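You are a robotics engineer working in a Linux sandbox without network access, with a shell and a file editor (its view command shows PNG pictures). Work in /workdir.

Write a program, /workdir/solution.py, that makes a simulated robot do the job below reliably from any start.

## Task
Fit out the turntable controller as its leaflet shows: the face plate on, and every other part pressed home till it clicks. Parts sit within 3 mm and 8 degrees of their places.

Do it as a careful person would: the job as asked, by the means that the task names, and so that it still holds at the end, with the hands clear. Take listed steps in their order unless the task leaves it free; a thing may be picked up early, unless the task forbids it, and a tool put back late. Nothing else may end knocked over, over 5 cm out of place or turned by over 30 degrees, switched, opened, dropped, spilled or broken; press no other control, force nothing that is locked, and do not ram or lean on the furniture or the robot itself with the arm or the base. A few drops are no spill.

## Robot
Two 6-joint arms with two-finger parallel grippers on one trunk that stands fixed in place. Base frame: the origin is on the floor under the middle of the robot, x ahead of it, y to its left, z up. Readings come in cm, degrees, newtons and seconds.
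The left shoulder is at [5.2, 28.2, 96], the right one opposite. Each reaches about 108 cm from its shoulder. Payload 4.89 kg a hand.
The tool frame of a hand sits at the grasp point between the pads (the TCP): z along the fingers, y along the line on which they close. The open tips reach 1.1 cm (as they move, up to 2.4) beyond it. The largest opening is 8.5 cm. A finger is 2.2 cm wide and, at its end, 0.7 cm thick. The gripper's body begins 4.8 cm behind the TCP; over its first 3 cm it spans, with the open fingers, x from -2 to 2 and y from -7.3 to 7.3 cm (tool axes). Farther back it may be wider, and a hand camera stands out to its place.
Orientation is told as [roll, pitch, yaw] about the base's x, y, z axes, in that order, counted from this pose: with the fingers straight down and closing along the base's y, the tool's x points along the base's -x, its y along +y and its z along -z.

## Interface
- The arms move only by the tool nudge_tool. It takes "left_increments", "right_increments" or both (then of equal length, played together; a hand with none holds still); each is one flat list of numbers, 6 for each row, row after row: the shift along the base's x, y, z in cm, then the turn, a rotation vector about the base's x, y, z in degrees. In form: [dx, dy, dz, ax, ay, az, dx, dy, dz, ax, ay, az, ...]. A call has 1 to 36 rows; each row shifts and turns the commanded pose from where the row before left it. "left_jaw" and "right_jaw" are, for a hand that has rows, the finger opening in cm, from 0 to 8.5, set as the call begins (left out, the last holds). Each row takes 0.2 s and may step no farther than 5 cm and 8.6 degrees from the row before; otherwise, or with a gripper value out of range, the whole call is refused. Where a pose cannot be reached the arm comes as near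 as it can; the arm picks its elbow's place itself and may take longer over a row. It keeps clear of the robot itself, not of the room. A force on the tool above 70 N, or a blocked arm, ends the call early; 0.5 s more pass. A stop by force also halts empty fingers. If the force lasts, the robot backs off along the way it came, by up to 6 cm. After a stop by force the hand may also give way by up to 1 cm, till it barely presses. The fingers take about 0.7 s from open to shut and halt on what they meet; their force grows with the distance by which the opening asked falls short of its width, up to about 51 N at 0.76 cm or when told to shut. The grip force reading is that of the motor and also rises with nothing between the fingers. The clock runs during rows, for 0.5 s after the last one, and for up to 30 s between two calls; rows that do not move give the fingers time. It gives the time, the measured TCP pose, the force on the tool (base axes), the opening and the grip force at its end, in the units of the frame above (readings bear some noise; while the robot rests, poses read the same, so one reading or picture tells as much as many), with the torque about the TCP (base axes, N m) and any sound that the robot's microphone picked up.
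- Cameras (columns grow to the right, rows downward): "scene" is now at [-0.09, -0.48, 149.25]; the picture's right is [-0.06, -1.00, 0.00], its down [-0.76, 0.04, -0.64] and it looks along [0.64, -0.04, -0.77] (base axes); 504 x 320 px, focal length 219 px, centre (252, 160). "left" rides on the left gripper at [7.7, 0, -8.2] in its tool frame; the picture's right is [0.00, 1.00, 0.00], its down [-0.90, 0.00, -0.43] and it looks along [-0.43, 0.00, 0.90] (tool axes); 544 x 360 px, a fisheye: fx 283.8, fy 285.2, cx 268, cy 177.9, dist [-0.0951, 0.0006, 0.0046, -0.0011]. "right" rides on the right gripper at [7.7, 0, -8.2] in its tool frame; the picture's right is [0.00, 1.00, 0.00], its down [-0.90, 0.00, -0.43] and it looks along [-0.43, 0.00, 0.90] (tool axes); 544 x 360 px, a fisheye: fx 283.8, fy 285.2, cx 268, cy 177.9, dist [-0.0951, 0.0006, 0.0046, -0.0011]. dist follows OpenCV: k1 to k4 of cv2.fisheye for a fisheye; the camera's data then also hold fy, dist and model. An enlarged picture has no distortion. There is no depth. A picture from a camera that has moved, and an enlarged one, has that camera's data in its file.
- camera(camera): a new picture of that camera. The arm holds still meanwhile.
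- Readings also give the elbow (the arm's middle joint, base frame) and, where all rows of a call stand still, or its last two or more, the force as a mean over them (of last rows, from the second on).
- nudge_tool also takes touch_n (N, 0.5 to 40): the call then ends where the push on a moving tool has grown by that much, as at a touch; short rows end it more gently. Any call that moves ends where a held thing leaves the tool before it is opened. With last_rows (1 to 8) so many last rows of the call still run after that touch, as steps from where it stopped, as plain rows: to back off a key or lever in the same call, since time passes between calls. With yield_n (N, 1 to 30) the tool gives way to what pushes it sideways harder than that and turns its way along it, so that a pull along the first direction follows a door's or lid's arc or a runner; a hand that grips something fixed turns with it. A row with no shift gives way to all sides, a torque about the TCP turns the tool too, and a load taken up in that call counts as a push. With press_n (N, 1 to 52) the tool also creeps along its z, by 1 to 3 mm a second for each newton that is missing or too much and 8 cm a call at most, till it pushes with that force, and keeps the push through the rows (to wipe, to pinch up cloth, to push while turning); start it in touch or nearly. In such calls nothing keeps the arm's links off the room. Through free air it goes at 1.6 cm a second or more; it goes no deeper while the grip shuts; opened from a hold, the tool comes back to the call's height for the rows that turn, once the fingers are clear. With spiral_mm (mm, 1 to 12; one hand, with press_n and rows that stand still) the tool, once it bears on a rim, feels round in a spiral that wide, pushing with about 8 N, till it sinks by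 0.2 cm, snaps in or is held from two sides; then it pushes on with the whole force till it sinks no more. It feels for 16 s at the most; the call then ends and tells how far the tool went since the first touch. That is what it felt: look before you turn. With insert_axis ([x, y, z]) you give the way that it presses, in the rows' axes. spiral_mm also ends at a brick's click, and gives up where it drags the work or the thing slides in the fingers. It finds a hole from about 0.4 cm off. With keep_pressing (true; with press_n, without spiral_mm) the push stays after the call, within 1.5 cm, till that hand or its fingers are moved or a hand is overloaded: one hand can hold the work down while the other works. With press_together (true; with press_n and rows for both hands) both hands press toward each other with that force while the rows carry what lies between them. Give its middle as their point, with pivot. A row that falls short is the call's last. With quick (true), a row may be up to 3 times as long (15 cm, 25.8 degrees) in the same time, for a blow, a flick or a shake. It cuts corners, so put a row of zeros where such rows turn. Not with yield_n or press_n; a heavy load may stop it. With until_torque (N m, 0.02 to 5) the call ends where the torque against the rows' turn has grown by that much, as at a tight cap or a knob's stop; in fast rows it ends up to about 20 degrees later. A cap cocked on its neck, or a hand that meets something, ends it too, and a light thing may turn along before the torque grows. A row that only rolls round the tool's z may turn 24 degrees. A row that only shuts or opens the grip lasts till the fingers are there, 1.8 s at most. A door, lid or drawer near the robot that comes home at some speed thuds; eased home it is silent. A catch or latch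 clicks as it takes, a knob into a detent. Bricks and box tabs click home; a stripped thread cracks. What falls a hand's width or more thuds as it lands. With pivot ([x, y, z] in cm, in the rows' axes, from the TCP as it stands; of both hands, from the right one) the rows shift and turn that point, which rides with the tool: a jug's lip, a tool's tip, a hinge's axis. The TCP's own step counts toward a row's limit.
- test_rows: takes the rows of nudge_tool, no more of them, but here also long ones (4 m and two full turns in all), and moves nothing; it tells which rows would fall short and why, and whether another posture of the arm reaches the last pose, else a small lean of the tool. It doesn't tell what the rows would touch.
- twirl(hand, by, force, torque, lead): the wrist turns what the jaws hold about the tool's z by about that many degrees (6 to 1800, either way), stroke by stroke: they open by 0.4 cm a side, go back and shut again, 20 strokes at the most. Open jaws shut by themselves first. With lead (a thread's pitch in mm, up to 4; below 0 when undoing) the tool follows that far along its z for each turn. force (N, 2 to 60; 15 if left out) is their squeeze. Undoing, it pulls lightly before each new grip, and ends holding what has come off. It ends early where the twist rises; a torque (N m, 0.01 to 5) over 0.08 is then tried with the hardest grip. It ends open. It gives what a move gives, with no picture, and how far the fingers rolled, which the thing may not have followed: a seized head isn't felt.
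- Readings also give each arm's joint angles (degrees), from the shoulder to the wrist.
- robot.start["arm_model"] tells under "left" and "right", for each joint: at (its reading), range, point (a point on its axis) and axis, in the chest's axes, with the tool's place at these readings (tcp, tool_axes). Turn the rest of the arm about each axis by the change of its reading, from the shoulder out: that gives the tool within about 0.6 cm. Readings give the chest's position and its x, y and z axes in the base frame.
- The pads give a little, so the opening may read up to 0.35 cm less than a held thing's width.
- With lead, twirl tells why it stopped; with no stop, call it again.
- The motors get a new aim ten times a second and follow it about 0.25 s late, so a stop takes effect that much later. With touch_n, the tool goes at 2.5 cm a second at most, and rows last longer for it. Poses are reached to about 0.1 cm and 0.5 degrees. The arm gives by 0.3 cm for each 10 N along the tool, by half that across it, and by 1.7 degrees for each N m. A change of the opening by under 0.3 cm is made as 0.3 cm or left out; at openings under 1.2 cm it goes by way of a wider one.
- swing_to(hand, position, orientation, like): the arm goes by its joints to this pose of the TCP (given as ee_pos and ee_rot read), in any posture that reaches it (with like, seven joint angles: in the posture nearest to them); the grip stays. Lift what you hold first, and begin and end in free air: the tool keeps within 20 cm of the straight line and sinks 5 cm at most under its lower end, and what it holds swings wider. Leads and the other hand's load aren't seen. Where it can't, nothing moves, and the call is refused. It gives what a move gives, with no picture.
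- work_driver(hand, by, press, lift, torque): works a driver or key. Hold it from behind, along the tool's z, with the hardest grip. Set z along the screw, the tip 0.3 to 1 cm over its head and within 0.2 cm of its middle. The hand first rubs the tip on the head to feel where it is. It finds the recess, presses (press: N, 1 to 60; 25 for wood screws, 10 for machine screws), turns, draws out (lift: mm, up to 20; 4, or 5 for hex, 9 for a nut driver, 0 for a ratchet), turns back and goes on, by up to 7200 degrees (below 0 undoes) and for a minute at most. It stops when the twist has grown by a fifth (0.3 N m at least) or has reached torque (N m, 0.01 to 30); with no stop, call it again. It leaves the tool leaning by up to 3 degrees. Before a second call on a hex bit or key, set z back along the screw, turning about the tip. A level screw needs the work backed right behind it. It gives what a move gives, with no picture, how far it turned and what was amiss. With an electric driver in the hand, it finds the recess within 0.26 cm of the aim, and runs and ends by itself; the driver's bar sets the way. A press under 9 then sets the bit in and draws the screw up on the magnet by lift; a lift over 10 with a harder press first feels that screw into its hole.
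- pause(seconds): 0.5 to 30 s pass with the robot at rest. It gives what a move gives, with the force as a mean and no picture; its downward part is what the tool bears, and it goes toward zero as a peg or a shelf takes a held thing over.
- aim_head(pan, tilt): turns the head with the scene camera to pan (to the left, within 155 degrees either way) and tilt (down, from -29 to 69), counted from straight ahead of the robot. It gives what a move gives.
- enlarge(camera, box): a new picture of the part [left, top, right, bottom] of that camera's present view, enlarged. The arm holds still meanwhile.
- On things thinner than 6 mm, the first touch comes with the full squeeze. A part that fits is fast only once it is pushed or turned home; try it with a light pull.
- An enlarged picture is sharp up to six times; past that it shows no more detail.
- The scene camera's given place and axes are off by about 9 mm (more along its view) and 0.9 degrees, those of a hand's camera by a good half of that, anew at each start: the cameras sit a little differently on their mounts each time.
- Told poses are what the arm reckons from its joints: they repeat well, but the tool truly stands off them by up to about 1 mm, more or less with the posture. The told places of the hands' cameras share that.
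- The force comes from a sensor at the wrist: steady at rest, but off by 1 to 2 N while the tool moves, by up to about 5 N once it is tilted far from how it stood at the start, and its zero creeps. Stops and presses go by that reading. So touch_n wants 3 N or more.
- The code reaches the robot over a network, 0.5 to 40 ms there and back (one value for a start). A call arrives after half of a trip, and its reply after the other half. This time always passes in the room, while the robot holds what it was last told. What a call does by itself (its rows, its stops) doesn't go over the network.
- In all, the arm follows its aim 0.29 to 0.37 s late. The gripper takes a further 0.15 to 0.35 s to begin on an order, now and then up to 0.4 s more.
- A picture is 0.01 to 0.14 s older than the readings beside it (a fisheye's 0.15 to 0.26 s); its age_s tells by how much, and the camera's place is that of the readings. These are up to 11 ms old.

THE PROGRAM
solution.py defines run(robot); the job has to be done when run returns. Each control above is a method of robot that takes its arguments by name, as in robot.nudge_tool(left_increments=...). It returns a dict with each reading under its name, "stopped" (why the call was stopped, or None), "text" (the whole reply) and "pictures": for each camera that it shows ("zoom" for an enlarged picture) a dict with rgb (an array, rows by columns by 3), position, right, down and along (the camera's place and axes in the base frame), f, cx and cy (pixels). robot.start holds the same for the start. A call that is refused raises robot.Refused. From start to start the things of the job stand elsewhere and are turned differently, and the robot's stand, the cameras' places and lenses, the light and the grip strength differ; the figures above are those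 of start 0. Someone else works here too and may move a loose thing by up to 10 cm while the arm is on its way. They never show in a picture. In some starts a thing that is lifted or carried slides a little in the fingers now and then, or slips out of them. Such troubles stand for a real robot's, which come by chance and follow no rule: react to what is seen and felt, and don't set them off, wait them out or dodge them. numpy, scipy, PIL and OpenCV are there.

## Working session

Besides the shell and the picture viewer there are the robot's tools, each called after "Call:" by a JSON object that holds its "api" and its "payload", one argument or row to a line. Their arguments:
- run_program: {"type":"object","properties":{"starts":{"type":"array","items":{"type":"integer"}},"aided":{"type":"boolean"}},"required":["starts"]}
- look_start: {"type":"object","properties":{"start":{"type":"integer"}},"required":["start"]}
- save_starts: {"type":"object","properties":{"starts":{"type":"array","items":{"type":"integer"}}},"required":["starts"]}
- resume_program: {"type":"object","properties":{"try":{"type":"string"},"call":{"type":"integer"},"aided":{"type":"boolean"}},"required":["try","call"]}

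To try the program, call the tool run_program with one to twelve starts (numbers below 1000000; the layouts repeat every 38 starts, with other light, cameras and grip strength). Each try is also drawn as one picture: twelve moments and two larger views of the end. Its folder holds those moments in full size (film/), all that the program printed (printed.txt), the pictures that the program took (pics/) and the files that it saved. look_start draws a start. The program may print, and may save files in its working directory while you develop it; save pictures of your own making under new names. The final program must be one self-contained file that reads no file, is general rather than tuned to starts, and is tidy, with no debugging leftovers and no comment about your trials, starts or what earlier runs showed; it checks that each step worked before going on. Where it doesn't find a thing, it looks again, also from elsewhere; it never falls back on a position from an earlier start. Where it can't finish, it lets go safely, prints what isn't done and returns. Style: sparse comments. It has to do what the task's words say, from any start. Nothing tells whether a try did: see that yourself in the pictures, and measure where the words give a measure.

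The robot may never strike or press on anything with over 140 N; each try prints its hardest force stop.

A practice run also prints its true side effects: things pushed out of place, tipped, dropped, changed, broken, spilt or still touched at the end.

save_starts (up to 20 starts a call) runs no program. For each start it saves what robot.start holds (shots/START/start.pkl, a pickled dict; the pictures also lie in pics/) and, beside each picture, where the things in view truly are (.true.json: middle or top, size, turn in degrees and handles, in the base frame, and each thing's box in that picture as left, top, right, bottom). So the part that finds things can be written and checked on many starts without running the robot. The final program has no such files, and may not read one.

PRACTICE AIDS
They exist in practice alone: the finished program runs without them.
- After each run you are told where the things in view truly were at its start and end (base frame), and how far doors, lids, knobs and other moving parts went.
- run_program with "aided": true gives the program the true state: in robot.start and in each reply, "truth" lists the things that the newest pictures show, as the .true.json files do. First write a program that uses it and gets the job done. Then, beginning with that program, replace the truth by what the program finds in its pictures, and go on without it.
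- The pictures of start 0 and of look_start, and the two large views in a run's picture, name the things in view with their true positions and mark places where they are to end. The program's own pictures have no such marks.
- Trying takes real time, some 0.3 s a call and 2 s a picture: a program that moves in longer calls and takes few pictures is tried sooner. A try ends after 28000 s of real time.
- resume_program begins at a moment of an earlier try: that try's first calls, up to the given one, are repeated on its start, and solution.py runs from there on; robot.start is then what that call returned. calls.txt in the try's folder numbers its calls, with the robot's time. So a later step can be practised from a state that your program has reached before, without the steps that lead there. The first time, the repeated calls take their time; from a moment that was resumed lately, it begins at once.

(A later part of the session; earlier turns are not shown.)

Call:
{"api": "run_program", "payload": {
  "starts": [7,20,21,26,27,28,29,30,33,36,8,10],
  "aided": true
}}

```text
start 7: the program ran to its end; ended at 1357 s after 898 calls; force stops 0; side effects: none; picture: runs/020_start7/film.png
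truly, at the start (base frame, cm): controller chassis middle [67.8, -3.3, 78.0], turned -46.0 degrees; face plate middle [46.3, 2.3, 75.6], turned -46.0 degrees; orange relay middle [63.9, 11.8, 76.0], turned 125.0 degrees; fuse carrier middle [94.2, -16.5, 75.5], turned 145.0 degrees; fuse carrier middle [81.0, -27.4, 75.5], turned 110.0 degrees; short terminal plug middle [50.6, 8.7, 75.5], turned 130.0 degrees; long terminal plug middle [56.2, 22.3, 75.5], turned -17.0 degrees; timer module middle [69.9, -28.8, 75.6], turned 142.0 degrees; round capacitor middle [58.8, 16.6, 76.1], turned -94.0 degrees; fluted knob middle [75.5, -32.6, 75.7], turned -71.0 degrees; fluted knob middle [90.9, -9.8, 75.7], turned 3.0 degrees; red lamp lens middle [87.7, -2.6, 74.8], turned -108.0 degrees; purple cloth middle [66.5, 32.8, 75.6], its own corners [[59.0, 42.5, 74.1], [71.1, 37.0, 74.1], [66.6, 22.7, 74.1], [63.5, 23.4, 74.1]], 26% lying open; controller leaflet middle [94.4, 10.4, 87.3], turned -48.0 degrees; blue work board middle [66.3, -4.6, 74.4], turned -46.0 degrees
truly, at the end (base frame, cm): controller chassis middle [67.8, -3.2, 78.0], turned -46.0 degrees; face plate middle [64.6, -6.4, 79.0], turned -45.0 degrees; orange relay middle [66.0, 5.3, 79.8], turned 133.0 degrees; fuse carrier middle [75.9, -4.9, 78.9], turned 133.0 degrees; fuse carrier middle [72.7, -1.6, 78.9], turned 132.0 degrees; short terminal plug middle [63.0, 2.4, 78.9], turned 134.0 degrees; long terminal plug middle [66.6, -1.4, 78.9], turned -46.0 degrees; timer module middle [71.6, -6.5, 79.2], turned 134.0 degrees; round capacitor middle [69.3, 1.9, 79.7], turned 49.0 degrees; fluted knob middle [64.3, -6.1, 80.7], turned -44.0 degrees; fluted knob middle [60.2, -2.0, 80.7], turned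 18.0 degrees; red lamp lens middle [68.9, -10.9, 80.6], turned -76.0 degrees; door lever middle [64.4, 87.2, 102.1], turned to -0.0 degrees (shut 0.0, open 40.0)
truly, parts that move: door lever turns from 0 (shut) to 40 (open) degrees: -0 at the start, -0 to -0 on the way, -0 at the end
harness []
All parts are fitted.
calls 898 t 1357.2 cpu 58

start 20: the program ran to its end; ended at 1167 s after 782 calls; force stops 0; side effects: none; picture: runs/020_start20/film.png
truly, at the start (base frame, cm): controller chassis middle [76.1, -14.0, 78.0], turned -118.0 degrees; face plate middle [54.1, -5.3, 75.6], turned -45.0 degrees; orange relay middle [72.2, 10.0, 76.0], turned -130.0 degrees; fuse carrier middle [96.5, -28.8, 75.5], turned -77.0 degrees; fuse carrier middle [73.8, -33.9, 75.2], turned -67.0 degrees; short terminal plug middle [62.8, -3.2, 75.5], turned -125.0 degrees; long terminal plug middle [61.0, 7.0, 75.5], turned -132.0 degrees; timer module middle [101.5, -18.9, 75.6], turned 94.0 degrees; round capacitor middle [54.9, 7.0, 76.1], turned -39.0 degrees; fluted knob middle [82.8, -33.3, 75.7], turned 158.0 degrees; fluted knob middle [86.8, -30.0, 75.7], turned 19.0 degrees; red lamp lens middle [99.3, -10.0, 74.8], turned -124.0 degrees; purple cloth middle [73.5, 25.7, 75.6], its own corners [[66.0, 35.5, 74.1], [78.2, 30.0, 74.1], [73.7, 15.6, 74.1], [70.5, 16.3, 74.1]], 26% lying open; blue work board middle [74.2, -12.0, 74.4], turned -45.0 degrees
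truly, at the end (base frame, cm): controller chassis middle [76.2, -14.0, 78.0], turned -118.0 degrees; face plate middle [72.2, -11.8, 79.0], turned -118.0 degrees; orange relay middle [83.7, -9.7, 79.8], turned -118.0 degrees; fuse carrier middle [79.1, -18.1, 78.9], turned -118.0 degrees; fuse carrier middle [77.0, -22.2, 78.9], turned -120.0 degrees; short terminal plug middle [80.0, -7.7, 78.9], turned -118.0 degrees; long terminal plug middle [77.6, -12.2, 78.9], turned -117.0 degrees; timer module middle [74.1, -18.6, 79.2], turned -118.0 degrees; round capacitor middle [81.4, -13.9, 79.7], turned -127.0 degrees; fluted knob middle [72.3, -11.5, 80.7], turned 175.0 degrees; fluted knob middle [75.1, -6.4, 80.7], turned 31.0 degrees; red lamp lens middle [69.2, -17.3, 80.6], turned -155.0 degrees
harness []
All parts are fitted.
calls 782 t 1167.4 cpu 56

start 21: the program ran to its end; ended at 1209 s after 768 calls; force stops 0; side effects: none; picture: runs/020_start21/film.png
truly, at the start (base frame, cm): controller chassis middle [58.8, 5.8, 78.0], turned -132.0 degrees; face plate middle [41.1, 20.1, 75.6], turned -40.0 degrees; orange relay middle [67.2, 18.2, 76.0], turned -137.0 degrees; fuse carrier middle [64.3, -13.4, 75.5], turned -114.0 degrees; fuse carrier middle [92.8, -1.7, 75.0], turned -93.0 degrees; short terminal plug middle [63.3, 22.4, 75.5], turned -80.0 degrees; long terminal plug middle [47.1, 8.7, 75.5], turned -138.0 degrees; timer module middle [73.6, -14.5, 75.6], turned 19.0 degrees; round capacitor middle [57.7, 20.4, 76.1], turned 174.0 degrees; fluted knob middle [81.7, 7.2, 75.7], turned -170.0 degrees; fluted knob middle [89.0, -5.5, 75.7], turned -174.0 degrees; red lamp lens middle [69.7, -21.5, 75.7],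 turned 57.0 degrees; purple cloth middle [62.9, 43.4, 75.6], its own corners [[55.4, 53.1, 74.1], [67.6, 47.6, 74.1], [63.1, 33.3, 74.1], [59.9, 34.0, 74.1]], 26% lying open; controller leaflet middle [91.7, 23.4, 87.3], turned -48.0 degrees; blue work board middle [63.7, 4.7, 74.4], turned -46.0 degrees
truly, at the end (base frame, cm): controller chassis middle [58.8, 5.7, 78.0], turned -132.0 degrees; face plate middle [55.4, 8.8, 79.0], turned -132.0 degrees; orange relay middle [67.2, 8.2, 79.8], turned 48.0 degrees; fuse carrier middle [57.8, -2.4, 79.0], turned -133.0 degrees; fuse carrier middle [60.7, 1.0, 79.0], turned -132.0 degrees; short terminal plug middle [64.1, 11.0, 78.9], turned -132.0 degrees; long terminal plug middle [60.6, 7.1, 78.9], turned -132.0 degrees; timer module middle [55.8, 1.7, 79.2], turned -132.0 degrees; round capacitor middle [64.0, 4.6, 79.7], turned -143.0 degrees; fluted knob middle [55.7, 9.1, 80.7], turned -180.0 degrees; fluted knob middle [59.5, 13.4, 80.7], turned -153.0 degrees; red lamp lens middle [51.3, 4.1, 80.6], turned 64.0 degrees; purple cloth middle [62.9, 43.4, 75.6], its own corners [[55.4, 53.1, 74.1], [67.6, 47.6, 74.1], [63.1, 33.3, 74.1], [59.9, 34.0, 74.1]], 26% lying open
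harness []
All parts are fitted.
calls 768 t 1209.0 cpu 64

start 26: the program ran to its end; ended at 962 s after 649 calls; force stops 0; side effects: none; picture: runs/020_start26/film.png
truly, at the start (base frame, cm): controller chassis middle [68.6, 3.5, 78.0], turned -45.0 degrees; face plate middle [42.9, 12.0, 75.6], turned -41.0 degrees; orange relay middle [49.9, 12.3, 76.0], turned 125.0 degrees; fuse carrier middle [81.5, -6.9, 75.5], turned 164.0 degrees; fuse carrier middle [95.7, -7.8, 75.5], turned 36.0 degrees; short terminal plug middle [51.5, 20.5, 75.5], turned 109.0 degrees; long terminal plug middle [57.8, -1.7, 75.5], turned -2.0 degrees; timer module middle [93.3, -4.0, 75.6], turned 175.0 degrees; round capacitor middle [79.1, 12.9, 75.8], turned -50.0 degrees; fluted knob middle [75.7, -9.5, 75.7], turned 37.0 degrees; fluted knob middle [70.8, -13.5, 75.7], turned 174.0 degrees; red lamp lens middle [85.5, -11.1, 75.7], turned -87.0 degrees; blue work board middle [67.2, 2.1, 74.4], turned -45.0 degrees; purple cloth middle [66.5, 39.9, 75.6], its own corners [[59.0, 49.6, 74.1], [71.1, 44.1, 74.1], [66.6, 29.8, 74.1], [63.5, 30.4, 74.1]], 26% lying open
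truly, at the end (base frame, cm): controller chassis middle [68.6, 3.6, 78.0], turned -45.0 degrees; face plate middle [65.4, 0.3, 79.0], turned -45.0 degrees; orange relay middle [66.6, 12.1, 79.8], turned 135.0 degrees; fuse carrier middle [73.4, 5.3, 78.9], turned 136.0 degrees; fuse carrier middle [76.7, 2.0, 78.9], turned -45.0 degrees; short terminal plug middle [63.7, 9.0, 78.9], turned 135.0 degrees; long terminal plug middle [67.4, 5.4, 78.9], turned 135.0 degrees; timer module middle [72.5, 0.3, 79.2], turned 136.0 degrees; round capacitor middle [70.0, 8.7, 79.7], turned 48.0 degrees; fluted knob middle [75.7, -9.5, 75.7], turned 37.0 degrees; fluted knob middle [70.8, -13.5, 75.7], turned 174.0 degrees; red lamp lens middle [85.5, -11.1, 75.7], turned -87.0 degrees; blue work board middle [67.2, 2.1, 74.4], turned -45.0 degrees; controller leaflet middle [95.7, 18.2, 87.3], turned -39.0 degrees

    return box(0.8 * Z, (21, 4.6, 1.6), self.T) if self.colour == "white" else box(self.point, (3.4, 3.4, 3.6))
           ~~~^^^^^^^^^^^^^^^^^^^^^^^^^^^^^^^^^
  File "solution.py", line 503, in box
    return np.concatenate([carry(T, middle), np.array(size) / 2, T[:3, :3].T.ravel()])[None]
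                           ~~~~~^^^^^^^^^^^
  File "solution.py", line 38, in carry
    return np.asarray(points, float) @ T[:3, :3].T + T[:3, 3]
                                       ~^^^^^^^^
TypeError: 'NoneType' object is not subscriptable

During handling of the above exception, another exception occurred:

Traceback (most recent call last):
  File "solution.py", line 2227, in run
    try: f(SPY[0])
         ~^^^^^^^^
  File "solution.py", line 2175, in run
    fitter.finish()
    ~~~~~~~~~~~~~^^
  File "solution.py", line 2165, in finish
    bench.withdraw(hand) if bench.board is None else bench.park(hand)
                                                     ~~~~~~~~~~^^^^^^
  File "solution.py", line 1269, in park
    if not hand.parked and np.linalg.norm(goal - hand.T) > 1 and not self.travel(hand, goal):
                                                                     ~~~~~~~~~~~^^^^^^^^^^^^
  File "solution.py", line 1251, in travel
    up = self.over(hand, hand.T)
  File "solution.py", line 1246, in over
    gaps = clearance(hand.boxes(T, opening), self.airspace(bool(hand.load)), lifts, MARGIN)
                                             ~~~~~~~~~~~~~^^^^^^^^^^^^^^^^^
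  File "solution.py", line 1214, in airspace
    return np.vstack([self.standing(), self.clutter(), between((-150, -60, -30), (150, 150, top), self.board)])
                                       ~~~~~~~~~~~~^^
  File "solution.py", line 1209, in clutter
    return np.vstack([self.cloth] + [part.boxes() for part in self.loose if part is not but])
                                     ~~~~~~~~~~^^
  File "solution.py", line 1174, in boxes
    return box(0.8 * Z, (21, 4.6, 1.6), self.T) if self.colour == "white" else box(self.point, (3.4, 3.4, 3.6))
           ~~~^^^^^^^^^^^^^^^^^^^^^^^^^^^^^^^^^
  File "solution.py", line 503, in box
    return np.concatenate([carry(T, middle), np.array(size) / 2, T[:3, :3].T.ravel()])[None]
                           ~~~~~^^^^^^^^^^^
  File "solution.py", line 38, in carry
    return np.asarray(points, float) @ T[:3, :3].T + T[:3, 3]
                                       ~^^^^^^^^
TypeError: 'NoneType' object is not subscriptable
calls 649 t 962.1 cpu 50

start 27: the program ran to its end; ended at 1131 s after 726 calls; force stops 0; side effects: none; picture: runs/020_start27/film.png
truly, at the start (base frame, cm): controller chassis middle [80.1, 1.2, 78.0], turned -39.0 degrees; face plate middle [57.3, 5.6, 75.6], turned -45.0 degrees; orange relay middle [58.4, 12.5, 76.0], turned -159.0 degrees; fuse carrier middle [91.5, -15.9, 75.5], turned 179.0 degrees; fuse carrier middle [85.2, -26.5, 75.5], turned 106.0 degrees; short terminal plug middle [81.1, 15.1, 75.5], turned -176.0 degrees; long terminal plug middle [58.0, 17.7, 75.5], turned -111.0 degrees; timer module middle [81.4, -18.0, 75.6], turned -26.0 degrees; round capacitor middle [64.1, 19.2, 76.1], turned -38.0 degrees; fluted knob middle [96.9, -14.6, 75.7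], turned -37.0 degrees; fluted knob middle [91.4, -24.3, 75.7], turned 5.0 degrees; red lamp lens middle [70.3, -19.3, 74.8], turned -65.0 degrees; purple cloth middle [77.1, 36.4, 75.6], its own corners [[69.6, 46.1, 74.1], [81.7, 40.6, 74.1], [77.2, 26.2, 74.1], [74.1, 26.9, 74.1]], 26% lying open; blue work board middle [77.4, -1.2, 74.4], turned -45.0 degrees
truly, at the end (base frame, cm): controller chassis middle [80.2, 1.2, 78.0], turned -39.0 degrees; face plate middle [77.3, -2.3, 79.0], turned -39.0 degrees; orange relay middle [77.3, 9.5, 79.8], turned 140.0 degrees; fuse carrier middle [84.8, 3.4, 78.9], turned 141.0 degrees; fuse carrier middle [88.4, 0.5, 78.9], turned -39.0 degrees; short terminal plug middle [74.7, 6.2, 78.9], turned 141.0 degrees; long terminal plug middle [78.7, 2.9, 78.9], turned 141.0 degrees; timer module middle [84.3, -1.6, 79.2], turned 141.0 degrees; round capacitor middle [81.0, 6.5, 79.7], turned -120.0 degrees; fluted knob middle [72.4, 1.6, 80.7], turned -21.0 degrees; fluted knob middle [76.9, -2.1, 80.7], turned 23.0 degrees; red lamp lens middle [82.1, -6.2, 80.6], turned 99.0 degrees
harness []
All parts are fitted.
calls 726 t 1131.0 cpu 46

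start 28: the program ran to its end; ended at 1128 s after 765 calls; force stops 0; side effects: none; picture: runs/020_start28/film.png
truly, at the start (base frame, cm): controller chassis middle [65.0, 6.1, 78.0], turned -44.0 degrees; face plate middle [43.4, 11.2, 75.6], turned -44.0 degrees; orange relay middle [43.0, 22.6, 76.0], turned 106.0 degrees; fuse carrier middle [78.8, -18.7, 75.5], turned 175.0 degrees; fuse carrier middle [71.6, -21.9, 75.5], turned 129.0 degrees; short terminal plug middle [54.0, 21.7, 75.5], turned 23.0 degrees; long terminal plug middle [62.5, 24.5, 75.5], turned -134.0 degrees; timer module middle [72.5, -7.6, 75.6], turned 146.0 degrees; round capacitor middle [57.9, 22.7, 76.1], turned -66.0 degrees; fluted knob middle [90.5, 2.8, 74.8], turned -144.0 degrees; fluted knob middle [66.0, -12.1, 75.7], turned -149.0 degrees; red lamp lens middle [78.5, -0.4, 75.7], turned 11.0 degrees; purple cloth middle [62.9, 43.4, 75.6], its own corners [[55.4, 53.1, 74.1], [67.6, 47.6, 74.1], [63.1, 33.3, 74.1], [59.9, 34.0, 74.1]], 26% lying open; blue work board middle [63.6, 4.7, 74.4], turned -44.0 degrees; controller leaflet middle [93.2, 21.9, 87.3], turned -46.0 degrees
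truly, at the end (base frame, cm): controller chassis middle [65.1, 6.0, 78.0], turned -44.0 degrees; face plate middle [61.9, 2.7, 79.0], turned -44.0 degrees; orange relay middle [62.9, 14.5, 79.8], turned 136.0 degrees; fuse carrier middle [69.8, 7.8, 78.9], turned 136.0 degrees; fuse carrier middle [73.1, 4.6, 78.9], turned 137.0 degrees; short terminal plug middle [60.0, 11.5, 78.9], turned -45.0 degrees; long terminal plug middle [63.8, 7.9, 78.9], turned -43.0 degrees; timer module middle [68.9, 2.8, 79.2], turned 135.0 degrees; round capacitor middle [66.4, 11.2, 79.6], turned -139.0 degrees; fluted knob middle [57.4, 7.0, 80.7], turned -128.0 degrees; fluted knob middle [61.6, 3.0, 80.7], turned -135.0 degrees; red lamp lens middle [66.3, -1.6, 80.6], turned 28.0 degrees; purple cloth middle [62.9, 43.4, 75.6], its own corners [[55.4, 53.1, 74.1], [67.6, 47.6, 74.1], [63.1, 33.3, 74.1], [59.9, 34.0, 74.1]], 26% lying open
harness []
All parts are fitted.
calls 765 t 1127.7 cpu 55

start 29: the program ran to its end; ended at 1183 s after 751 calls; force stops 0; side effects: none; picture: runs/020_start29/film.png
truly, at the start (base frame, cm): controller chassis middle [84.5, -6.7, 78.0], turned 55.0 degrees; face plate middle [54.9, 0.1, 75.6], turned -16.0 degrees; orange relay middle [73.2, 16.4, 76.0], turned -15.0 degrees; fuse carrier middle [74.1, -27.1, 75.2], turned -54.0 degrees; fuse carrier middle [85.7, -33.4, 75.5], turned -21.0 degrees; short terminal plug middle [62.6, 12.7, 75.5], turned -141.0 degrees; long terminal plug middle [81.0, 9.0, 75.5], turned 0.0 degrees; timer module middle [93.8, -26.0, 75.6], turned -6.0 degrees; round capacitor middle [69.9, 2.8, 76.1], turned -5.0 degrees; fluted knob middle [88.7, -23.1, 75.7], turned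 163.0 degrees; fluted knob middle [105.6, -13.8, 75.3], turned 4.0 degrees; purple cloth middle [77.1, 29.3, 75.6], its own corners [[69.6, 39.0, 74.1], [81.7, 33.5, 74.1], [77.2, 19.2, 74.1], [74.1, 19.8, 74.1]], 26% lying open; blue work board middle [77.8, -8.5, 74.4], turned -45.0 degrees
truly, at the end (base frame, cm): controller chassis middle [84.6, -6.7, 78.0], turned 55.0 degrees; face plate middle [88.2, -9.3, 79.0], turned 55.0 degrees; orange relay middle [76.5, -10.1, 79.8], turned 55.0 degrees; fuse carrier middle [82.1, -2.3, 78.9], turned -126.0 degrees; fuse carrier middle [84.7, 1.5, 78.9], turned 54.0 degrees; short terminal plug middle [80.0, -12.5, 78.9], turned -126.0 degrees; long terminal plug middle [83.0, -8.3, 78.9], turned -125.0 degrees; timer module middle [87.1, -2.4, 79.2], turned 54.0 degrees; round capacitor middle [79.3, -6.2, 79.7], turned -95.0 degrees; fluted knob middle [88.1, -9.7, 80.7], turned 170.0 degrees; fluted knob middle [84.8, -14.4, 80.7], turned 36.0 degrees; red lamp lens middle [91.9, -4.3, 80.6], turned 148.0 degrees
harness []
All parts are fitted.
calls 751 t 1183.5 cpu 55

start 30: the program ran to its end; ended at 1284 s after 778 calls; force stops 0; side effects: none; picture: runs/020_start30/film.png
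truly, at the start (base frame, cm): controller chassis middle [73.9, -1.7, 78.0], turned 138.0 degrees; face plate middle [55.7, 0.3, 75.6], turned -43.0 degrees; orange relay middle [56.8, 8.1, 76.0], turned -65.0 degrees; fuse carrier middle [95.4, -19.6, 75.5], turned -174.0 degrees; short terminal plug middle [69.4, 18.6, 75.5], turned 17.0 degrees; long terminal plug middle [65.0, 10.8, 75.5], turned -151.0 degrees; timer module middle [102.5, -12.0, 75.6], turned 54.0 degrees; round capacitor middle [61.2, 18.7, 76.1], turned 143.0 degrees; fluted knob middle [82.1, -17.5, 75.7], turned -158.0 degrees; red lamp lens middle [69.0, -24.4, 74.9], turned 171.0 degrees; purple cloth middle [73.5, 32.8, 75.6], its own corners [[66.0, 42.5, 74.1], [78.2, 37.0, 74.1], [73.7, 22.7, 74.1], [70.5, 23.4, 74.1]], 26% lying open; blue work board middle [76.0, -5.9, 74.4], turned -43.0 degrees
truly, at the end (base frame, cm): controller chassis middle [74.0, -1.6, 78.0], turned 138.0 degrees; face plate middle [77.1, 1.7, 79.0], turned 138.0 degrees; orange relay middle [76.3, -10.0, 79.8], turned 137.0 degrees; fuse carrier middle [65.8, -0.5, 78.9], turned 138.0 degrees; fuse carrier middle [69.2, -3.5, 78.9], turned -43.0 degrees; short terminal plug middle [79.2, -6.9, 78.9], turned -42.0 degrees; long terminal plug middle [75.3, -3.4, 78.9], turned 137.0 degrees; timer module middle [70.0, 1.4, 79.2], turned -41.0 degrees; round capacitor middle [72.8, -6.8, 79.7], turned 158.0 degrees; fluted knob middle [81.6, -2.4, 80.7], turned -119.0 degrees; fluted knob middle [77.3, 1.5, 80.7], turned -140.0 degrees; red lamp lens middle [72.5, 5.9, 80.6], turned 102.0 degrees
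harness []
All parts are fitted.
calls 778 t 1283.6 cpu 56

start 33: the program ran to its end; ended at 1050 s after 696 calls; force stops 0; side effects: none; picture: runs/020_start33/film.png
truly, at the start (base frame, cm): controller chassis middle [77.2, 7.3, 78.0], turned -140.0 degrees; face plate middle [44.2, 19.6, 75.6], turned 112.0 degrees; orange relay middle [51.5, 25.6, 76.0], turned 0.0 degrees; fuse carrier middle [79.4, -14.4, 75.5], turned 9.0 degrees; fuse carrier middle [71.8, -15.9, 75.5], turned 16.0 degrees; short terminal plug middle [63.2, 32.1, 75.5], turned -13.0 degrees; long terminal plug middle [59.2, 28.4, 75.5], turned -143.0 degrees; timer module middle [92.8, -3.4, 75.6], turned 58.0 degrees; round capacitor middle [68.1, 28.3, 76.1], turned -66.0 degrees; fluted knob middle [66.3, -5.6, 75.7], turned 1.0 degrees; fluted knob middle [77.9, -9.9, 75.7], turned 129.0 degrees; red lamp lens middle [91.4, 3.0, 75.7], turned 137.0 degrees; purple cloth middle [66.5, 47.0, 75.6], its own corners [[59.0, 56.7, 74.1], [71.1, 51.2, 74.1], [66.6, 36.8, 74.1], [63.5, 37.5, 74.1]], 26% lying open; blue work board middle [67.4, 8.8, 74.4], turned -45.0 degrees
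truly, at the end (base frame, cm): controller chassis middle [77.3, 7.2, 78.0], turned -141.0 degrees; face plate middle [74.3, 10.7, 79.0], turned -141.0 degrees; orange relay middle [85.9, 8.3, 79.8], turned 40.0 degrees; fuse carrier middle [78.5, 2.3, 78.9], turned 40.0 degrees; fuse carrier middle [75.0, -0.6, 78.9], turned 40.0 degrees; short terminal plug middle [83.3, 11.6, 78.9], turned 39.0 degrees; long terminal plug middle [79.3, 8.3, 78.9], turned -142.0 degrees; timer module middle [73.8, 3.7, 79.3], turned -141.0 degrees; round capacitor middle [82.3, 5.3, 79.6], turned -21.0 degrees; fluted knob middle [74.7, 11.0, 80.7], turned 19.0 degrees; fluted knob middle [79.2, 14.7, 80.7], turned 147.0 degrees; red lamp lens middle [69.6, 6.8, 80.6], turned 135.0 degrees; purple cloth middle [66.5, 47.0, 75.6], its own corners [[59.0, 56.7, 74.1], [71.1, 51.2, 74.1], [66.6, 36.8, 74.1], [63.5, 37.5, 74.1]], 26% lying open
harness []
All parts are fitted.
calls 696 t 1050.0 cpu 48

start 36: the program ran to its end; ended at 1101 s after 774 calls; force stops 0; side effects: none; picture: runs/020_start36/film.png
truly, at the start (base frame, cm): controller chassis middle [66.7, -1.4, 78.0], turned -45.0 degrees; face plate middle [42.0, 12.3, 75.6], turned 147.0 degrees; orange relay middle [50.7, 18.2, 76.0], turned 40.0 degrees; fuse carrier middle [86.3, -15.9, 75.5], turned -18.0 degrees; fuse carrier middle [82.3, -11.8, 75.5], turned 33.0 degrees; short terminal plug middle [52.0, 3.3, 75.5], turned -38.0 degrees; long terminal plug middle [57.9, 11.7, 75.5], turned -105.0 degrees; timer module middle [63.3, -23.9, 75.2], turned 121.0 degrees; round capacitor middle [59.0, 24.1, 76.1], turned -169.0 degrees; fluted knob middle [71.9, -29.5, 75.7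], turned -18.0 degrees; fluted knob middle [76.0, -27.9, 75.7], turned -128.0 degrees; red lamp lens middle [80.2, 1.0, 75.7], turned -28.0 degrees; purple cloth middle [62.9, 36.4, 75.6], its own corners [[55.4, 46.1, 74.1], [67.6, 40.6, 74.1], [63.1, 26.2, 74.1], [59.9, 26.9, 74.1]], 26% lying open; blue work board middle [65.3, -2.8, 74.4], turned -45.0 degrees; controller leaflet middle [92.6, 13.1, 87.3], turned -51.0 degrees
truly, at the end (base frame, cm): controller chassis middle [66.8, -1.4, 78.0], turned -45.0 degrees; face plate middle [63.5, -4.6, 79.0], turned -46.0 degrees; orange relay middle [64.9, 7.1, 79.8], turned 135.0 degrees; fuse carrier middle [74.9, -3.0, 78.9], turned 134.0 degrees; fuse carrier middle [71.6, 0.3, 78.9], turned 134.0 degrees; short terminal plug middle [61.9, 4.1, 78.9], turned 134.0 degrees; long terminal plug middle [65.6, 0.5, 78.9], turned 133.0 degrees; timer module middle [70.6, -4.7, 79.2], turned 134.0 degrees; round capacitor middle [68.3, 3.7, 79.7], turned -98.0 degrees; fluted knob middle [63.3, -4.3, 80.7], turned 1.0 degrees; fluted knob middle [59.2, -0.2, 80.7], turned -99.0 degrees; red lamp lens middle [67.9, -9.0, 80.6], turned -43.0 degrees; door lever middle [60.9, 90.7, 102.1], turned to -0.0 degrees (shut 0.0, open 40.0)
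truly, parts that move: door lever turns from 0 (shut) to 40 (open) degrees: -0 at the start, -0 to -0 on the way, -0 at the end
harness []
All parts are fitted.
calls 774 t 1101.1 cpu 59

start 8: the program ran to its end; ended at 1047 s after 697 calls; force stops 0; side effects: none; picture: runs/020_start8/film.png
truly, at the start (base frame, cm): controller chassis middle [79.8, -8.8, 78.0], turned 49.0 degrees; face plate middle [51.2, -1.7, 75.6], turned -47.0 degrees; orange relay middle [61.1, 10.0, 76.0], turned 131.0 degrees; fuse carrier middle [82.7, -33.8, 75.5], turned 95.0 degrees; fuse carrier middle [74.8, -33.3, 75.5], turned -162.0 degrees; short terminal plug middle [61.7, 20.2, 75.5], turned -140.0 degrees; long terminal plug middle [68.2, 0.8, 75.5], turned -22.0 degrees; timer module middle [93.5, -21.4, 75.6], turned 71.0 degrees; round capacitor middle [60.1, -12.7, 76.1], turned -33.0 degrees; fluted knob middle [88.5, -15.9, 75.7], turned 121.0 degrees; fluted knob middle [83.9, -21.1, 75.7], turned 96.0 degrees; red lamp lens middle [67.8, -25.0, 75.7], turned 93.0 degrees; purple cloth middle [70.0, 29.3, 75.6], its own corners [[62.5, 39.0, 74.1], [74.6, 33.5, 74.1], [70.2, 19.2, 74.1], [67.0, 19.8, 74.1]], 26% lying open; blue work board middle [71.1, -9.0, 74.4], turned -47.0 degrees
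truly, at the end (base frame, cm): controller chassis middle [79.9, -8.8, 78.0], turned 49.0 degrees; face plate middle [83.3, -11.8, 79.0], turned 49.0 degrees; orange relay middle [71.6, -11.3, 79.8], turned 49.0 degrees; fuse carrier middle [80.9, -0.6, 78.9], turned -132.0 degrees; fuse carrier middle [77.9, -4.1, 78.9], turned -130.0 degrees; short terminal plug middle [74.7, -14.1, 78.9], turned -131.0 degrees; long terminal plug middle [78.2, -10.2, 78.9], turned 48.0 degrees; timer module middle [82.9, -4.7, 79.2], turned 48.0 degrees; round capacitor middle [74.7, -7.7, 79.6], turned 135.0 degrees; fluted knob middle [83.1, -12.1, 80.7], turned 130.0 degrees; fluted knob middle [79.3, -16.5, 80.7], turned 106.0 degrees; red lamp lens middle [87.4, -7.1, 80.6], turned 103.0 degrees; door lever middle [67.9, 83.7, 102.1], turned to -0.0 degrees (shut 0.0, open 40.0)
truly, parts that move: door lever turns from 0 (shut) to 40 (open) degrees: -0 at the start, -0 to -0 on the way, -0 at the end
harness []
All parts are fitted.
calls 697 t 1046.7 cpu 44

start 10: the program ran to its end; ended at 1062 s after 690 calls; force stops 0; side effects: none; picture: runs/020_start10/film.png
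truly, at the start (base frame, cm): controller chassis middle [69.5, 9.0, 78.0], turned -44.0 degrees; face plate middle [43.8, 19.2, 75.6], turned -7.0 degrees; orange relay middle [52.7, 11.6, 76.0], turned 80.0 degrees; fuse carrier middle [78.1, -1.2, 75.5], turned 103.0 degrees; fuse carrier middle [75.1, -5.6, 75.5], turned -30.0 degrees; short terminal plug middle [56.1, 6.1, 75.5], turned -123.0 degrees; long terminal plug middle [70.2, 23.5, 75.5], turned -172.0 degrees; timer module middle [79.4, -16.3, 75.6], turned -127.0 degrees; round capacitor middle [65.4, 29.4, 76.1], turned 142.0 degrees; fluted knob middle [64.1, -7.8, 75.7], turned -105.0 degrees; fluted knob middle [95.4, -0.9, 75.7], turned 110.0 degrees; red lamp lens middle [73.0, -11.5, 75.7], turned 28.0 degrees; purple cloth middle [66.5, 47.0, 75.6], its own corners [[59.0, 56.7, 74.1], [71.1, 51.2, 74.1], [66.6, 36.8, 74.1], [63.5, 37.5, 74.1]], 26% lying open; blue work board middle [68.1, 7.6, 74.4], turned -44.0 degrees; controller leaflet middle [99.8, 20.7, 87.3], turned -34.0 degrees
truly, at the end (base frame, cm): controller chassis middle [69.5, 9.0, 78.0], turned -44.0 degrees; face plate middle [66.3, 5.7, 79.0], turned -44.0 degrees; orange relay middle [67.3, 17.4, 79.8], turned 136.0 degrees; fuse carrier middle [74.3, 10.7, 79.0], turned 136.0 degrees; fuse carrier middle [77.6, 7.6, 78.9], turned -44.0 degrees; short terminal plug middle [64.4, 14.4, 78.9], turned -45.0 degrees; long terminal plug middle [68.2, 10.8, 78.9], turned 137.0 degrees; timer module middle [73.4, 5.8, 79.2], turned 136.0 degrees; round capacitor middle [70.7, 14.1, 79.7], turned -46.0 degrees; fluted knob middle [66.0, 5.9, 80.7], turned -88.0 degrees; fluted knob middle [61.8, 10.0, 80.7], turned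 113.0 degrees; red lamp lens middle [70.8, 1.4, 80.6], turned 40.0 degrees; purple cloth middle [66.5, 47.0, 75.6], its own corners [[59.0, 56.7, 74.1], [71.1, 51.2, 74.1], [66.6, 36.8, 74.1], [63.5, 37.5, 74.1]], 26% lying open
harness []
All parts are fitted.
calls 690 t 1061.9 cpu 51
```

```bash
cd /workdir; python3 tr.py runs/020_start26 | tail -8; python3 tr.py runs/020_start26 615 660
```

```text
555 PLAN timer at [56.1 19.  75.6] tilt 90 ('right', 'lean 30/60', 'w 4.6', 'gape 6.3', 'board 0', array([52.8, 26. , 74.9])) cpu 0.3
575 PLAN timer at [52.9 26.1 74.9] tilt 0 ('right', 'lean 0/0', 'w 1.5', 'gape 3.2', 'seat', array([72.5,  0.2, 77.7])) cpu 0.3
596 883 r6 press_n=27 [72.42  0.34 81.47] [ -0.  -0. -44.] F [-6. -4. 27.] w 1.48 heard: snap
609 NOTE check timer True False True (array([ 0.04, -0.12,  1.17]), 0.74)
609 615 inspect white [44.  10.8 75.9] True
616 PLAN face plate at [42.9 12.1 74.8] tilt 5 ('right', 'lean 5/0', 'w 4.0', 'gape 5.7', 'seat', array([65.5,  0.2, 78.2])) cpu 0.1
625 639 insert False
649 649 recover TypeError("'NoneType' object is not subscriptable")
615   read face plate sc 0.67 lead 0.11 tilt 5 [42.87 12.05 75.56]
609 615 inspect white [44.  10.8 75.9] True
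616 PLAN face plate at [42.9 12.1 74.8] tilt 5 ('right', 'lean 5/0', 'w 4.0', 'gape 5.7', 'seat', array([65.5,  0.2, 78.2])) cpu 0.1
618 915 r7 jaw=8.5 [42.74 11.9  85.59] [  5.  -1. -42.] F [0. 0. 0.] w 8.47
619   match face plate [-0.11  0.05  0.28 -0.94  1.43  0.12] 0.92
619 619 confirm True
620 917 r3 jaw=5.7 [42.74 11.9  85.59] [  5.  -1. -42.] F [ 0. -0. -0.] w 5.68
621 918 r2  [42.51 11.89 82.37] [  4.  -0. -42.] F [1. 0. 0.] w 5.68
622 920 r8 touch_n=5 [42.7  11.91 78.55] [  4.  -0. -42.] F [0. 0. 0.] w 5.68
623 922 r8 touch_n=4 [42.71 12.05 77.94] [  3.  -0. -42.] F [0. 0. 1.] w 5.68
624 925 r5 jaw=0.0 [42.71 12.05 77.95] [  3.  -0. -42.] F [-0. -0.  1.] w 4.03
625 926 r4  [42.64 12.05 79.44] [  3.  -0. -42.] F [ 0.  0. -1.] w 4.03
616 625 pick True
626 927 r1  [42.62 12.01 81.79] [  3.  -0. -42.] F [ 0.  1. -1.] w 4.03
628 932 r24  [65.4   0.31 85.21] [  0.  -0. -45.] F [-0.  1. -1.] w 4.03
629   match assembly [-0.21  0.11  0.38  0.05  0.11 -0.17] 0.66
629 629 fits_at True
630 933 r1  [65.28  0.4  85.16] [ -0.   0. -46.] F [ 0.  0. -1.] w 4.03
631 936 r8 touch_n=5 [65.31  0.49 83.5 ] [ -0.   0. -46.] F [ 0.  1. -0.] w 4.03
632   match assembly [ 0.05 -0.   -0.05 -0.01 -0.02  0.2 ] 0.64
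632 632 fits_at True
633 937 r2  [65.36  0.27 83.55] [  0.  -0. -45.] F [ 0.  1. -0.] w 4.03
634 938 r2  [65.34  0.38 83.49] [  0.  -0. -45.] F [ 1.  1. -1.] w 4.03
628 634 line_up 
635 941 r13 touch_n=4 [65.37  0.39 81.67] [  0.  -0. -45.] F [ 1.  0. -0.] w 4.03
636 943 r6 press_n=8 [65.36  0.4  81.4 ] [  0.  -0. -45.] F [-1. -1.  7.] w 4.0
637 945 r9 press_n=3 [65.35  0.4  81.4 ] [  0.  -0. -45.] F [0. 0. 0.] w 4.0
638 947 r5 jaw=4.7 [65.35  0.38 81.4 ] [  0.   0. -45.] F [1. 1. 0.] w 4.73
639 948 r4  [65.36  0.39 83.84] [  0.   0. -45.] F [ 0.  0. -0.] w 4.73
625 639 insert False
640 949 r1  [65.31  0.37 86.17] [  0.   0. -45.] F [ 1.  0. -0.] w 4.73
642 955 r28 jaw=8.5 [62.85  6.89 95.23] [  0.  22. 150.] F [ 1. -0.  0.] w 8.53
645 958 r10 jaw=8.5 [74.86 -0.11 94.98] [  0. -24. 150.] F [-0.  0. -0.] w 8.53
648 962 r17 jaw=8.5 [65.1  -2.72 94.91] [ -0. -24.  60.] F [ 2.  0. -0.] w 8.53
649   match assembly [ 0.02  0.05 -0.07  0.33  0.22 -0.03] 0.48
649 649 fallen_at 
649 649 recover TypeError("'NoneType' object is not subscriptable")
```

```bash
cd /workdir; for s in 7 20 21 27 28 29 30 33 36 8 10; do echo "== $s"; python3 tr.py runs/020_start$s | grep -v -E "calib|heard: snap|PLAN|inspect|NOTE check .* True False True" | cut -c1-170; done
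```

```text
== 7
36 MAP 23 []
99 159 l22  [65.9   5.43 86.82] [ 0.  0. 44.] F [ 0. -0.  0.] w 0.0 the held thing left the tool; the 
96 99 insert Slipped()
112 112 fallen_at None
112 SEARCH relay False
130 MAP 22 []
101 130 recover None
228 351 r33  [58.55 -0.87 86.91] [  -4.   20. -122.] F [-0.  1. -2.] w 0.0 the held thing left the tool; the 
225 228 set_down Slipped()
248 SEARCH capacitor True
230 248 recover None
564 876 r6 press_n=17 spiral_mm=4 [66.04 -1.43 81.68] [  6.  -5. -47.] F [0. 1. 1.] w 1.28 the right tool went since the firs it sank and bears again, or is hel
674 687 insert False
698 NOTE check face plate False False True (array([0.03, 0.05, 0.63]), 0.85)
812 MAP 4 []
== 20
36 MAP 22 []
217 227 pick False
252 MAP 14 []
227 252 recover None
613 625 insert False
636 NOTE check face plate False False True (array([0.01, 0.03, 1.09]), 0.74)
766 1144 r6 press_n=17 spiral_mm=4 [ 69.06 -17.33  82.69] [-2. -1. 62.] F [-0. -0.  2.] w 1.69 the right tool went since the firs it sank and bears again, or is hel
== 21
42 MAP 22 []
184 194 pick False
219 MAP 13 []
194 219 recover None
273 403 l27  [54.27 25.15 85.91] [  0.   1. -81.] F [ 0.  0. -0.] w 0.0 the held thing left the tool; the 
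270 273 insert Slipped()
275 284 recover None
304 461 l6 press_n=17 spiral_mm=4 [60.27  0.82 81.95] [-4. -4. 48.] F [-1. -0.  1.] w 1.23 the left tool went since the first it sank and bears again, or is hel
366 562 l6 press_n=17 spiral_mm=4 [57.94 -2.22 82.03] [  -0.   -4. -134.] F [1. 1. 1.] w 1.23 the left tool went since the first it sank and bears again, or is hel
634 646 insert False
656 NOTE check face plate False False True (array([0.03, 0.06, 0.76]), 0.8)
== 27
35 MAP 13 []
201 308 r31  [62.76 11.45 79.83] [ -0.  60. 150.] F [ 0. -2.  1.] w 0.0 the held thing left the tool; the 
198 201 set_down Slipped()
203 210 recover None
245 382 l6 press_n=17 spiral_mm=4 [84.82  3.55 81.9 ] [ -3.   0. -39.] F [-0. -0.  2.] w 1.22 the left tool went since the first it sank and bears again, or is hel
334 527 r6 press_n=17 spiral_mm=4 [88.35  0.37 81.65] [ 1. -5. 51.] F [ 1. -1.  2.] w 2.59 the right tool went since the firs it sank and bears again, or is hel
545 558 insert False
568 NOTE check face plate False False True (array([0.05, 0.04, 0.42]), 0.76)
== 28
37 MAP 13 []
286 296 pick False
321 MAP 13 []
296 321 recover None
430 445 insert False
464 SEARCH short plug True
455 464 recover None
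464 NOTE check short plug False False False (array([ 0.08, -0.07,  4.49]), 0.51)
630 642 insert False
652 NOTE check face plate False False True (array([0.02, 0.03, 0.53]), 0.72)
749 1100 l6 press_n=17 spiral_mm=4 [66.27 -1.59 82.76] [   2.    3. -134.] F [0. 0. 3.] w 1.68 the left tool went since the first it sank and bears again, or is hel
== 29
36 MAP 16 []
112 122 pick False
147 MAP 16 []
122 147 recover None
601 614 insert False
624 NOTE check face plate False False True (array([0.02, 0.01, 0.18]), 0.84)
== 30
36 MAP 17 []
563 944 l6 press_n=17 spiral_mm=4 [69.96  1.49 81.89] [  0.  -0. -41.] F [-2.  1.  0.] w 1.49 the left tool went since the first it sank and bears again, or is hel
596 608 insert False
618 NOTE check face plate False False True (array([0.06, 0.04, 0.98]), 0.78)
== 33
36 MAP 20 []
536 812 l6 press_n=17 spiral_mm=4 [73.78  3.77 81.78] [  -1.   -2. -141.] F [ 1. -0.  1.] w 1.47 the left tool went since the first it sank and bears again, or is hel
567 580 insert False
590 NOTE check face plate False False True (array([0.08, 0.06, 0.78]), 0.82)
== 36
36 MAP 23 []
115 115 confirm False
112 115 pick False
115 121 recover None
489 502 insert False
512 NOTE check face plate False False True (array([0.09, 0.02, 0.29]), 0.85)
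668 MAP 11 []
== 8
37 MAP 17 []
568 580 insert False
590 NOTE check face plate False False True (array([0.05, 0.09, 0.44]), 0.82)
== 10
36 MAP 19 []
153 225 l6 press_n=17 spiral_mm=4 [70.5  14.16 81.69] [  0.  -2. -14.] F [0. 1. 2.] w 2.43 the left tool went since the first it sank and bears again, or is hel
438 687 l6 press_n=17 spiral_mm=4 [68.14 10.87 81.81] [ -1.  -2. -42.] F [-1.  0.  0.] w 1.31 the left tool went since the first it sank and bears again, or is hel
529 541 insert False
551 NOTE check face plate False False True (array([0.08, 0.03, 0.56]), 0.79)
```

```bash
cd /workdir; python3 tr.py runs/020_start28 405 500 | cut -c1-170; cat v8.py
```

```text
405 583 l3 jaw=3.42 [54.63 20.29 85.66] [ -0. -30. 113.] F [-0.  1.  1.] w 3.48
406 584 l2  [54.56 20.4  82.07] [ -0. -31. 113.] F [-0.  2.  2.] w 3.48
407 586 l8 touch_n=5 [54.68 20.31 78.19] [ -0. -31. 114.] F [0. 2. 2.] w 3.48
408 588 l7 touch_n=4 [54.57 20.31 77.61] [ -0. -31. 113.] F [0. 1. 2.] w 3.48
409 590 l5 jaw=0.0 [54.57 20.31 77.62] [ -0. -31. 113.] F [0. 2. 2.] w 1.72
410 591 l4  [54.64 20.3  79.13] [ -0. -31. 113.] F [-1.  2.  0.] w 1.72
401 410 pick True
411 592 l1  [54.6  20.3  79.68] [ -0. -31. 113.] F [0. 2. 0.] w 1.72
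413 598 l24  [48.37 23.91 79.43] [-0. 60. 30.] F [-0.  0. -1.] w 1.72
414 414 fits_at True
415 599 l1  [48.38 23.91 79.45] [-1. 59. 29.] F [ 0.  0. -0.] w 1.72
416 600 l4 touch_n=5 [48.25 24.   78.  ] [-1. 59. 29.] F [-0.  1.  0.] w 1.72
417 603 l26 touch_n=3 [48.24 24.   77.52] [-1. 59. 29.] F [-0.  1.  1.] w 1.72 the force on the tool changed by a
418 605 l5 jaw=3.32 [48.23 24.   77.53] [-2. 59. 29.] F [-0.  1. -0.] w 3.28
419 606 l4  [48.24 23.99 80.03] [-2. 59. 29.] F [ 0.  1. -1.] w 3.28
410 419 set_down None
420 PLAN short plug at [46.4 22.8 74.7] tilt 0 ('left', 'lean 0/0', 'w 1.3', 'gape 3.0', 'seat', array([60.1, 11.3, 77.7])) cpu 0.3
421 608 l3  [48.22 23.99 86.22] [-2. 59. 29.] F [-1.  1. -1.] w 3.28
423 612 l19 jaw=8.5 [46.39 22.88 85.07] [  0.   0. -60.] F [0. 1. 1.] w 8.52
424   match short plug [ 0.12 -0.04  0.01  0.4   0.3   0.41] 0.79
424   overlap 0.98
424 424 confirm True
425 614 l3 jaw=3.0 [46.39 22.88 85.08] [  0.   0. -60.] F [0. 1. 1.] w 3.04
426 615 l1  [46.55 22.73 83.04] [ -0.   0. -60.] F [ 1. -1.  1.] w 3.04
427 617 l8 touch_n=5 [46.57 22.75 79.12] [  0.   0. -60.] F [ 0. -0.  1.] w 3.04
428 620 l8 touch_n=4 [46.61 22.78 78.5 ] [  0.   1. -60.] F [ 0. -0.  1.] w 3.04
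429 622 l5 jaw=0.0 [46.61 22.78 78.5 ] [  0.   1. -60.] F [0. 0. 1.] w 1.32
430 623 l4  [46.58 22.79 79.97] [  0.   1. -60.] F [ 0. -0. -1.] w 1.32
420 430 pick True
431 624 l1  [46.58 22.8  80.75] [  0.   1. -60.] F [ 1. -0.  0.] w 1.28
433 628 l15  [59.99 11.34 85.11] [ -0.   0. -44.] F [0. 0. 1.] w 1.28
434   match assembly [ 0.02  0.08  0.09  0.01 -0.57  0.08] 0.66
434 434 fits_at True
435 630 l6  [61.06 10.23 85.1 ] [  1.  27. -43.] F [-1.  2.  0.] w 1.28
436 632 l8 touch_n=5 [61.11 10.32 83.27] [  1.  27. -44.] F [-0.  1.  1.] w 1.28
437   match assembly [-0.02 -0.02  0.03 -0.34 -0.06 -0.03] 0.69
437 437 fits_at True
433 437 line_up 
438 634 l6 press_n=8 [61.14 10.29 82.48] [  1.  27. -44.] F [-0.  2.  1.] w 1.28
439 636 l6 press_n=17 [61.19 10.22 81.55] [  1.  27. -44.] F [ 0.  4. 16.] w 1.28
440 638 l6 press_n=27 [61.19 10.22 81.5 ] [  1.  28. -44.] F [-2.  5. 27.] w 1.28
441 640 l6 press_n=38 [61.22 10.23 81.44] [  1.  28. -44.] F [-6.  6. 37.] w 1.28
442 642 l9 press_n=52 [61.21 10.22 81.35] [  1.  28. -44.] F [-8.  8. 51.] w 1.32
443 645 l9 press_n=3 [61.19 10.25 81.4 ] [  1.  27. -44.] F [-0.  2.  2.] w 1.32
444 647 l5 jaw=2.02 [61.19 10.25 81.4 ] [  1.  27. -44.] F [0. 2. 2.] w 2.08
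445 648 l4  [61.15 10.26 83.87] [  1.  27. -44.] F [-0.  2.  0.] w 2.08
430 445 insert False
446 649 l1  [61.14 10.28 86.63] [  1.  27. -44.] F [-0.  1.  1.] w 2.08
448 655 l25 jaw=8.5 [61.81 11.59 94.99] [  0.  22. 120.] F [ 1. -1. -1.] w 8.48
451 657 l10 jaw=8.5 [68.69 -0.24 94.78] [  0. -24. 120.] F [-0.  2.  1.] w 8.48
454 661 l16 jaw=8.5 [58.83  2.4  94.81] [  0. -24.  30.] F [1. 0. 0.] w 8.48
455   match assembly [ 0.02 -0.01  0.02 -0.04 -0.39  0.01] 0.67
455 455 fallen_at 
457 664 l6 jaw=8.5 [63.75 12.96 93.87] [ 0. -8. 30.] F [ 0. -1.  0.] w 8.48
460 667 l10 jaw=8.5 [71.42 17.35 87.51] [-0. 35. 30.] F [-1.  0.  0.] w 8.48
463 671 l17 jaw=8.5 [57.39 16.62 88.46] [  0.  -8. -60.] F [ 1. -0. -0.] w 8.48
464   read short plug sc 0.40 lead 0.20 tilt 20 [60.36 11.09 79.59]
464 SEARCH short plug True
455 464 recover None
464 NOTE check short plug False False False (array([ 0.08, -0.07,  4.49]), 0.51)
465 PLAN short plug at [60.1 11.4 78.5] tilt 20 ('left', 'lean 20/0', 'w 1.3', 'gape 3.0', 'seat', array([60.1, 11.3, 77.7])) cpu 0.3
467 677 l9 jaw=8.5 [60.95 10.51 85.41] [  0.  20. -44.] F [-0.  1.  1.] w 8.48
468   match short plug [-0.02  0.04  0.03  0.32  1.25 -0.25] 0.81
468 468 confirm True
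469 679 l3 jaw=3.0 [60.95 10.51 85.42] [  0.  20. -44.] F [0. 2. 0.] w 3.04
470 680 l1  [61.08 10.51 86.51] [ -1.  21. -45.] F [0. 1. 0.] w 3.04
471 682 l8 touch_n=5 [61.18 10.51 82.67] [ -1.  21. -45.] F [0. 1. 0.] w 3.04
472 685 l8 touch_n=4 [61.03 10.57 81.97] [ -1.  22. -44.] F [-0.  2.  1.] w 3.04
473 687 l5 jaw=0.0 [61.04 10.59 81.98] [ -1.  22. -44.] F [0. 2. 1.] w 1.32
474 688 l4  [61.02 10.53 83.45] [ -1.  22. -44.] F [0. 1. 0.] w 1.32
465 474 pick True
475 689 l1  [61.03 10.56 85.26] [ -1.  22. -44.] F [-0.  1.  1.] w 1.32
477 691 l6  [60.08 11.33 85.11] [  0.  -0. -44.] F [1. 0. 0.] w 1.32
478   match assembly [ 0.    0.05  0.06  0.   -0.61  0.08] 0.70
478 478 fits_at True
479 692 l1  [59.85 11.44 85.09] [  1.  -1. -45.] F [ 1. -0.  1.] w 1.32
480 694 l9 touch_n=5 [59.95 11.45 82.85] [  1.  -1. -45.] F [0. 0. 1.] w 1.32
481   match assembly [-0.03  0.01  0.03 -0.13  0.13 -0.02] 0.62
481 481 fits_at True
482 696 l2  [59.93 11.46 82.85] [  2.  -2. -45.] F [-0. -0.  1.] w 1.32
477 482 line_up 
483 697 l6 press_n=8 [59.87 11.51 82.05] [  2.  -2. -45.] F [-1.  4.  6.] w 1.32
484 699 l6 press_n=17 [59.88 11.49 81.52] [  2.  -2. -45.] F [-3.  1. 15.] w 1.32 heard: snap
485 702 l9 press_n=3 [59.88 11.49 81.52] [  2.  -2. -45.] F [0. 0. 3.] w 1.32
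486 704 l5 jaw=2.02 [59.9  11.47 81.4 ] [  2.  -2. -45.] F [0. 0. 1.] w 1.96
487 705 l4  [59.89 11.5  83.97] [  2.  -2. -45.] F [1. 0. 0.] w 1.96
474 487 insert True
488 706 l1  [59.87 11.41 86.56] [  2.  -2. -45.] F [ 1. -1.  0.] w 1.96
490 712 l26 jaw=8.5 [61.76 11.64 95.02] [  0.  22. 120.] F [ 1. -1. -1.] w 8.52
493 714 l10 jaw=8.5 [68.68 -0.21 94.76] [  0. -24. 120.] F [0. 1. 0.] w 8.52
496 718 l16 jaw=8.5 [58.85  2.22 94.78] [  0. -24.  30.] F [2. 0. 1.] w 8.52
497   match assembly [ 0.02  0.01  0.   -0.02 -0.38  0.03] 0.70
497 NOTE check short plug True False True (array([ 0.06, -0.05,  4.43]), 0.69)
499 723 l17  [ 44.53  52.34 113.95] [ 0.  0. 15.] F [0. 0. 1.] w 8.52
500 PLAN long plug at [63.5 23.5 75.5] tilt 91 ('right', 'lean 31/60', 'w 3.2', 'gape 4.9', 'board 0', array([52.2, 20. , 74.7])) cpu 0.4
from lg import *
import collections
D=collections.defaultdict(list)
for d in sorted(sum((glob.glob(p) for p in sys.argv[1:]),[])):
    try: r=Run(d)
    except Exception: continue
    tr={e[1]:e[4] for e in r.notes('truth')}
    for e in r.notes('load'):
        name,T0,T1,H,s0,s1,v,slack=e[4:]; k=KINDS[name]
        ts=[t for t in tr.get(v['n'],[]) if NM.get(t['name'])==name]
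        if not ts: continue
        a,b=(carry(H@T,k.middle) for T in (T0,T1)); t=min(ts,key=lambda t:np.linalg.norm(a-t['centre']))
        ea,eb=(p-t['centre'] for p in (a,b)); tilt=angle((H@T1)[:3,2],Z)-t['tilt']
        D[name].append((np.hypot(*ea[:2]),ea[2],np.hypot(*eb[:2]),eb[2],tilt,s0))
        if np.hypot(*eb[:2])>.25 or abs(eb[2])>.35 or abs(tilt)>4 or s0<.4: print(d[5:],e[1],name,'prior',ea.round(2),'fit',eb.round(2),'tilt %.0f (%d) s %.2f %.2f'%(tilt,t['tilt'],s0,s1))
for k,v in D.items():
    v=np.array(v); print(k,len(v),'mean',v.mean(0).round(2),'sd',v.std(0).round(2))
```

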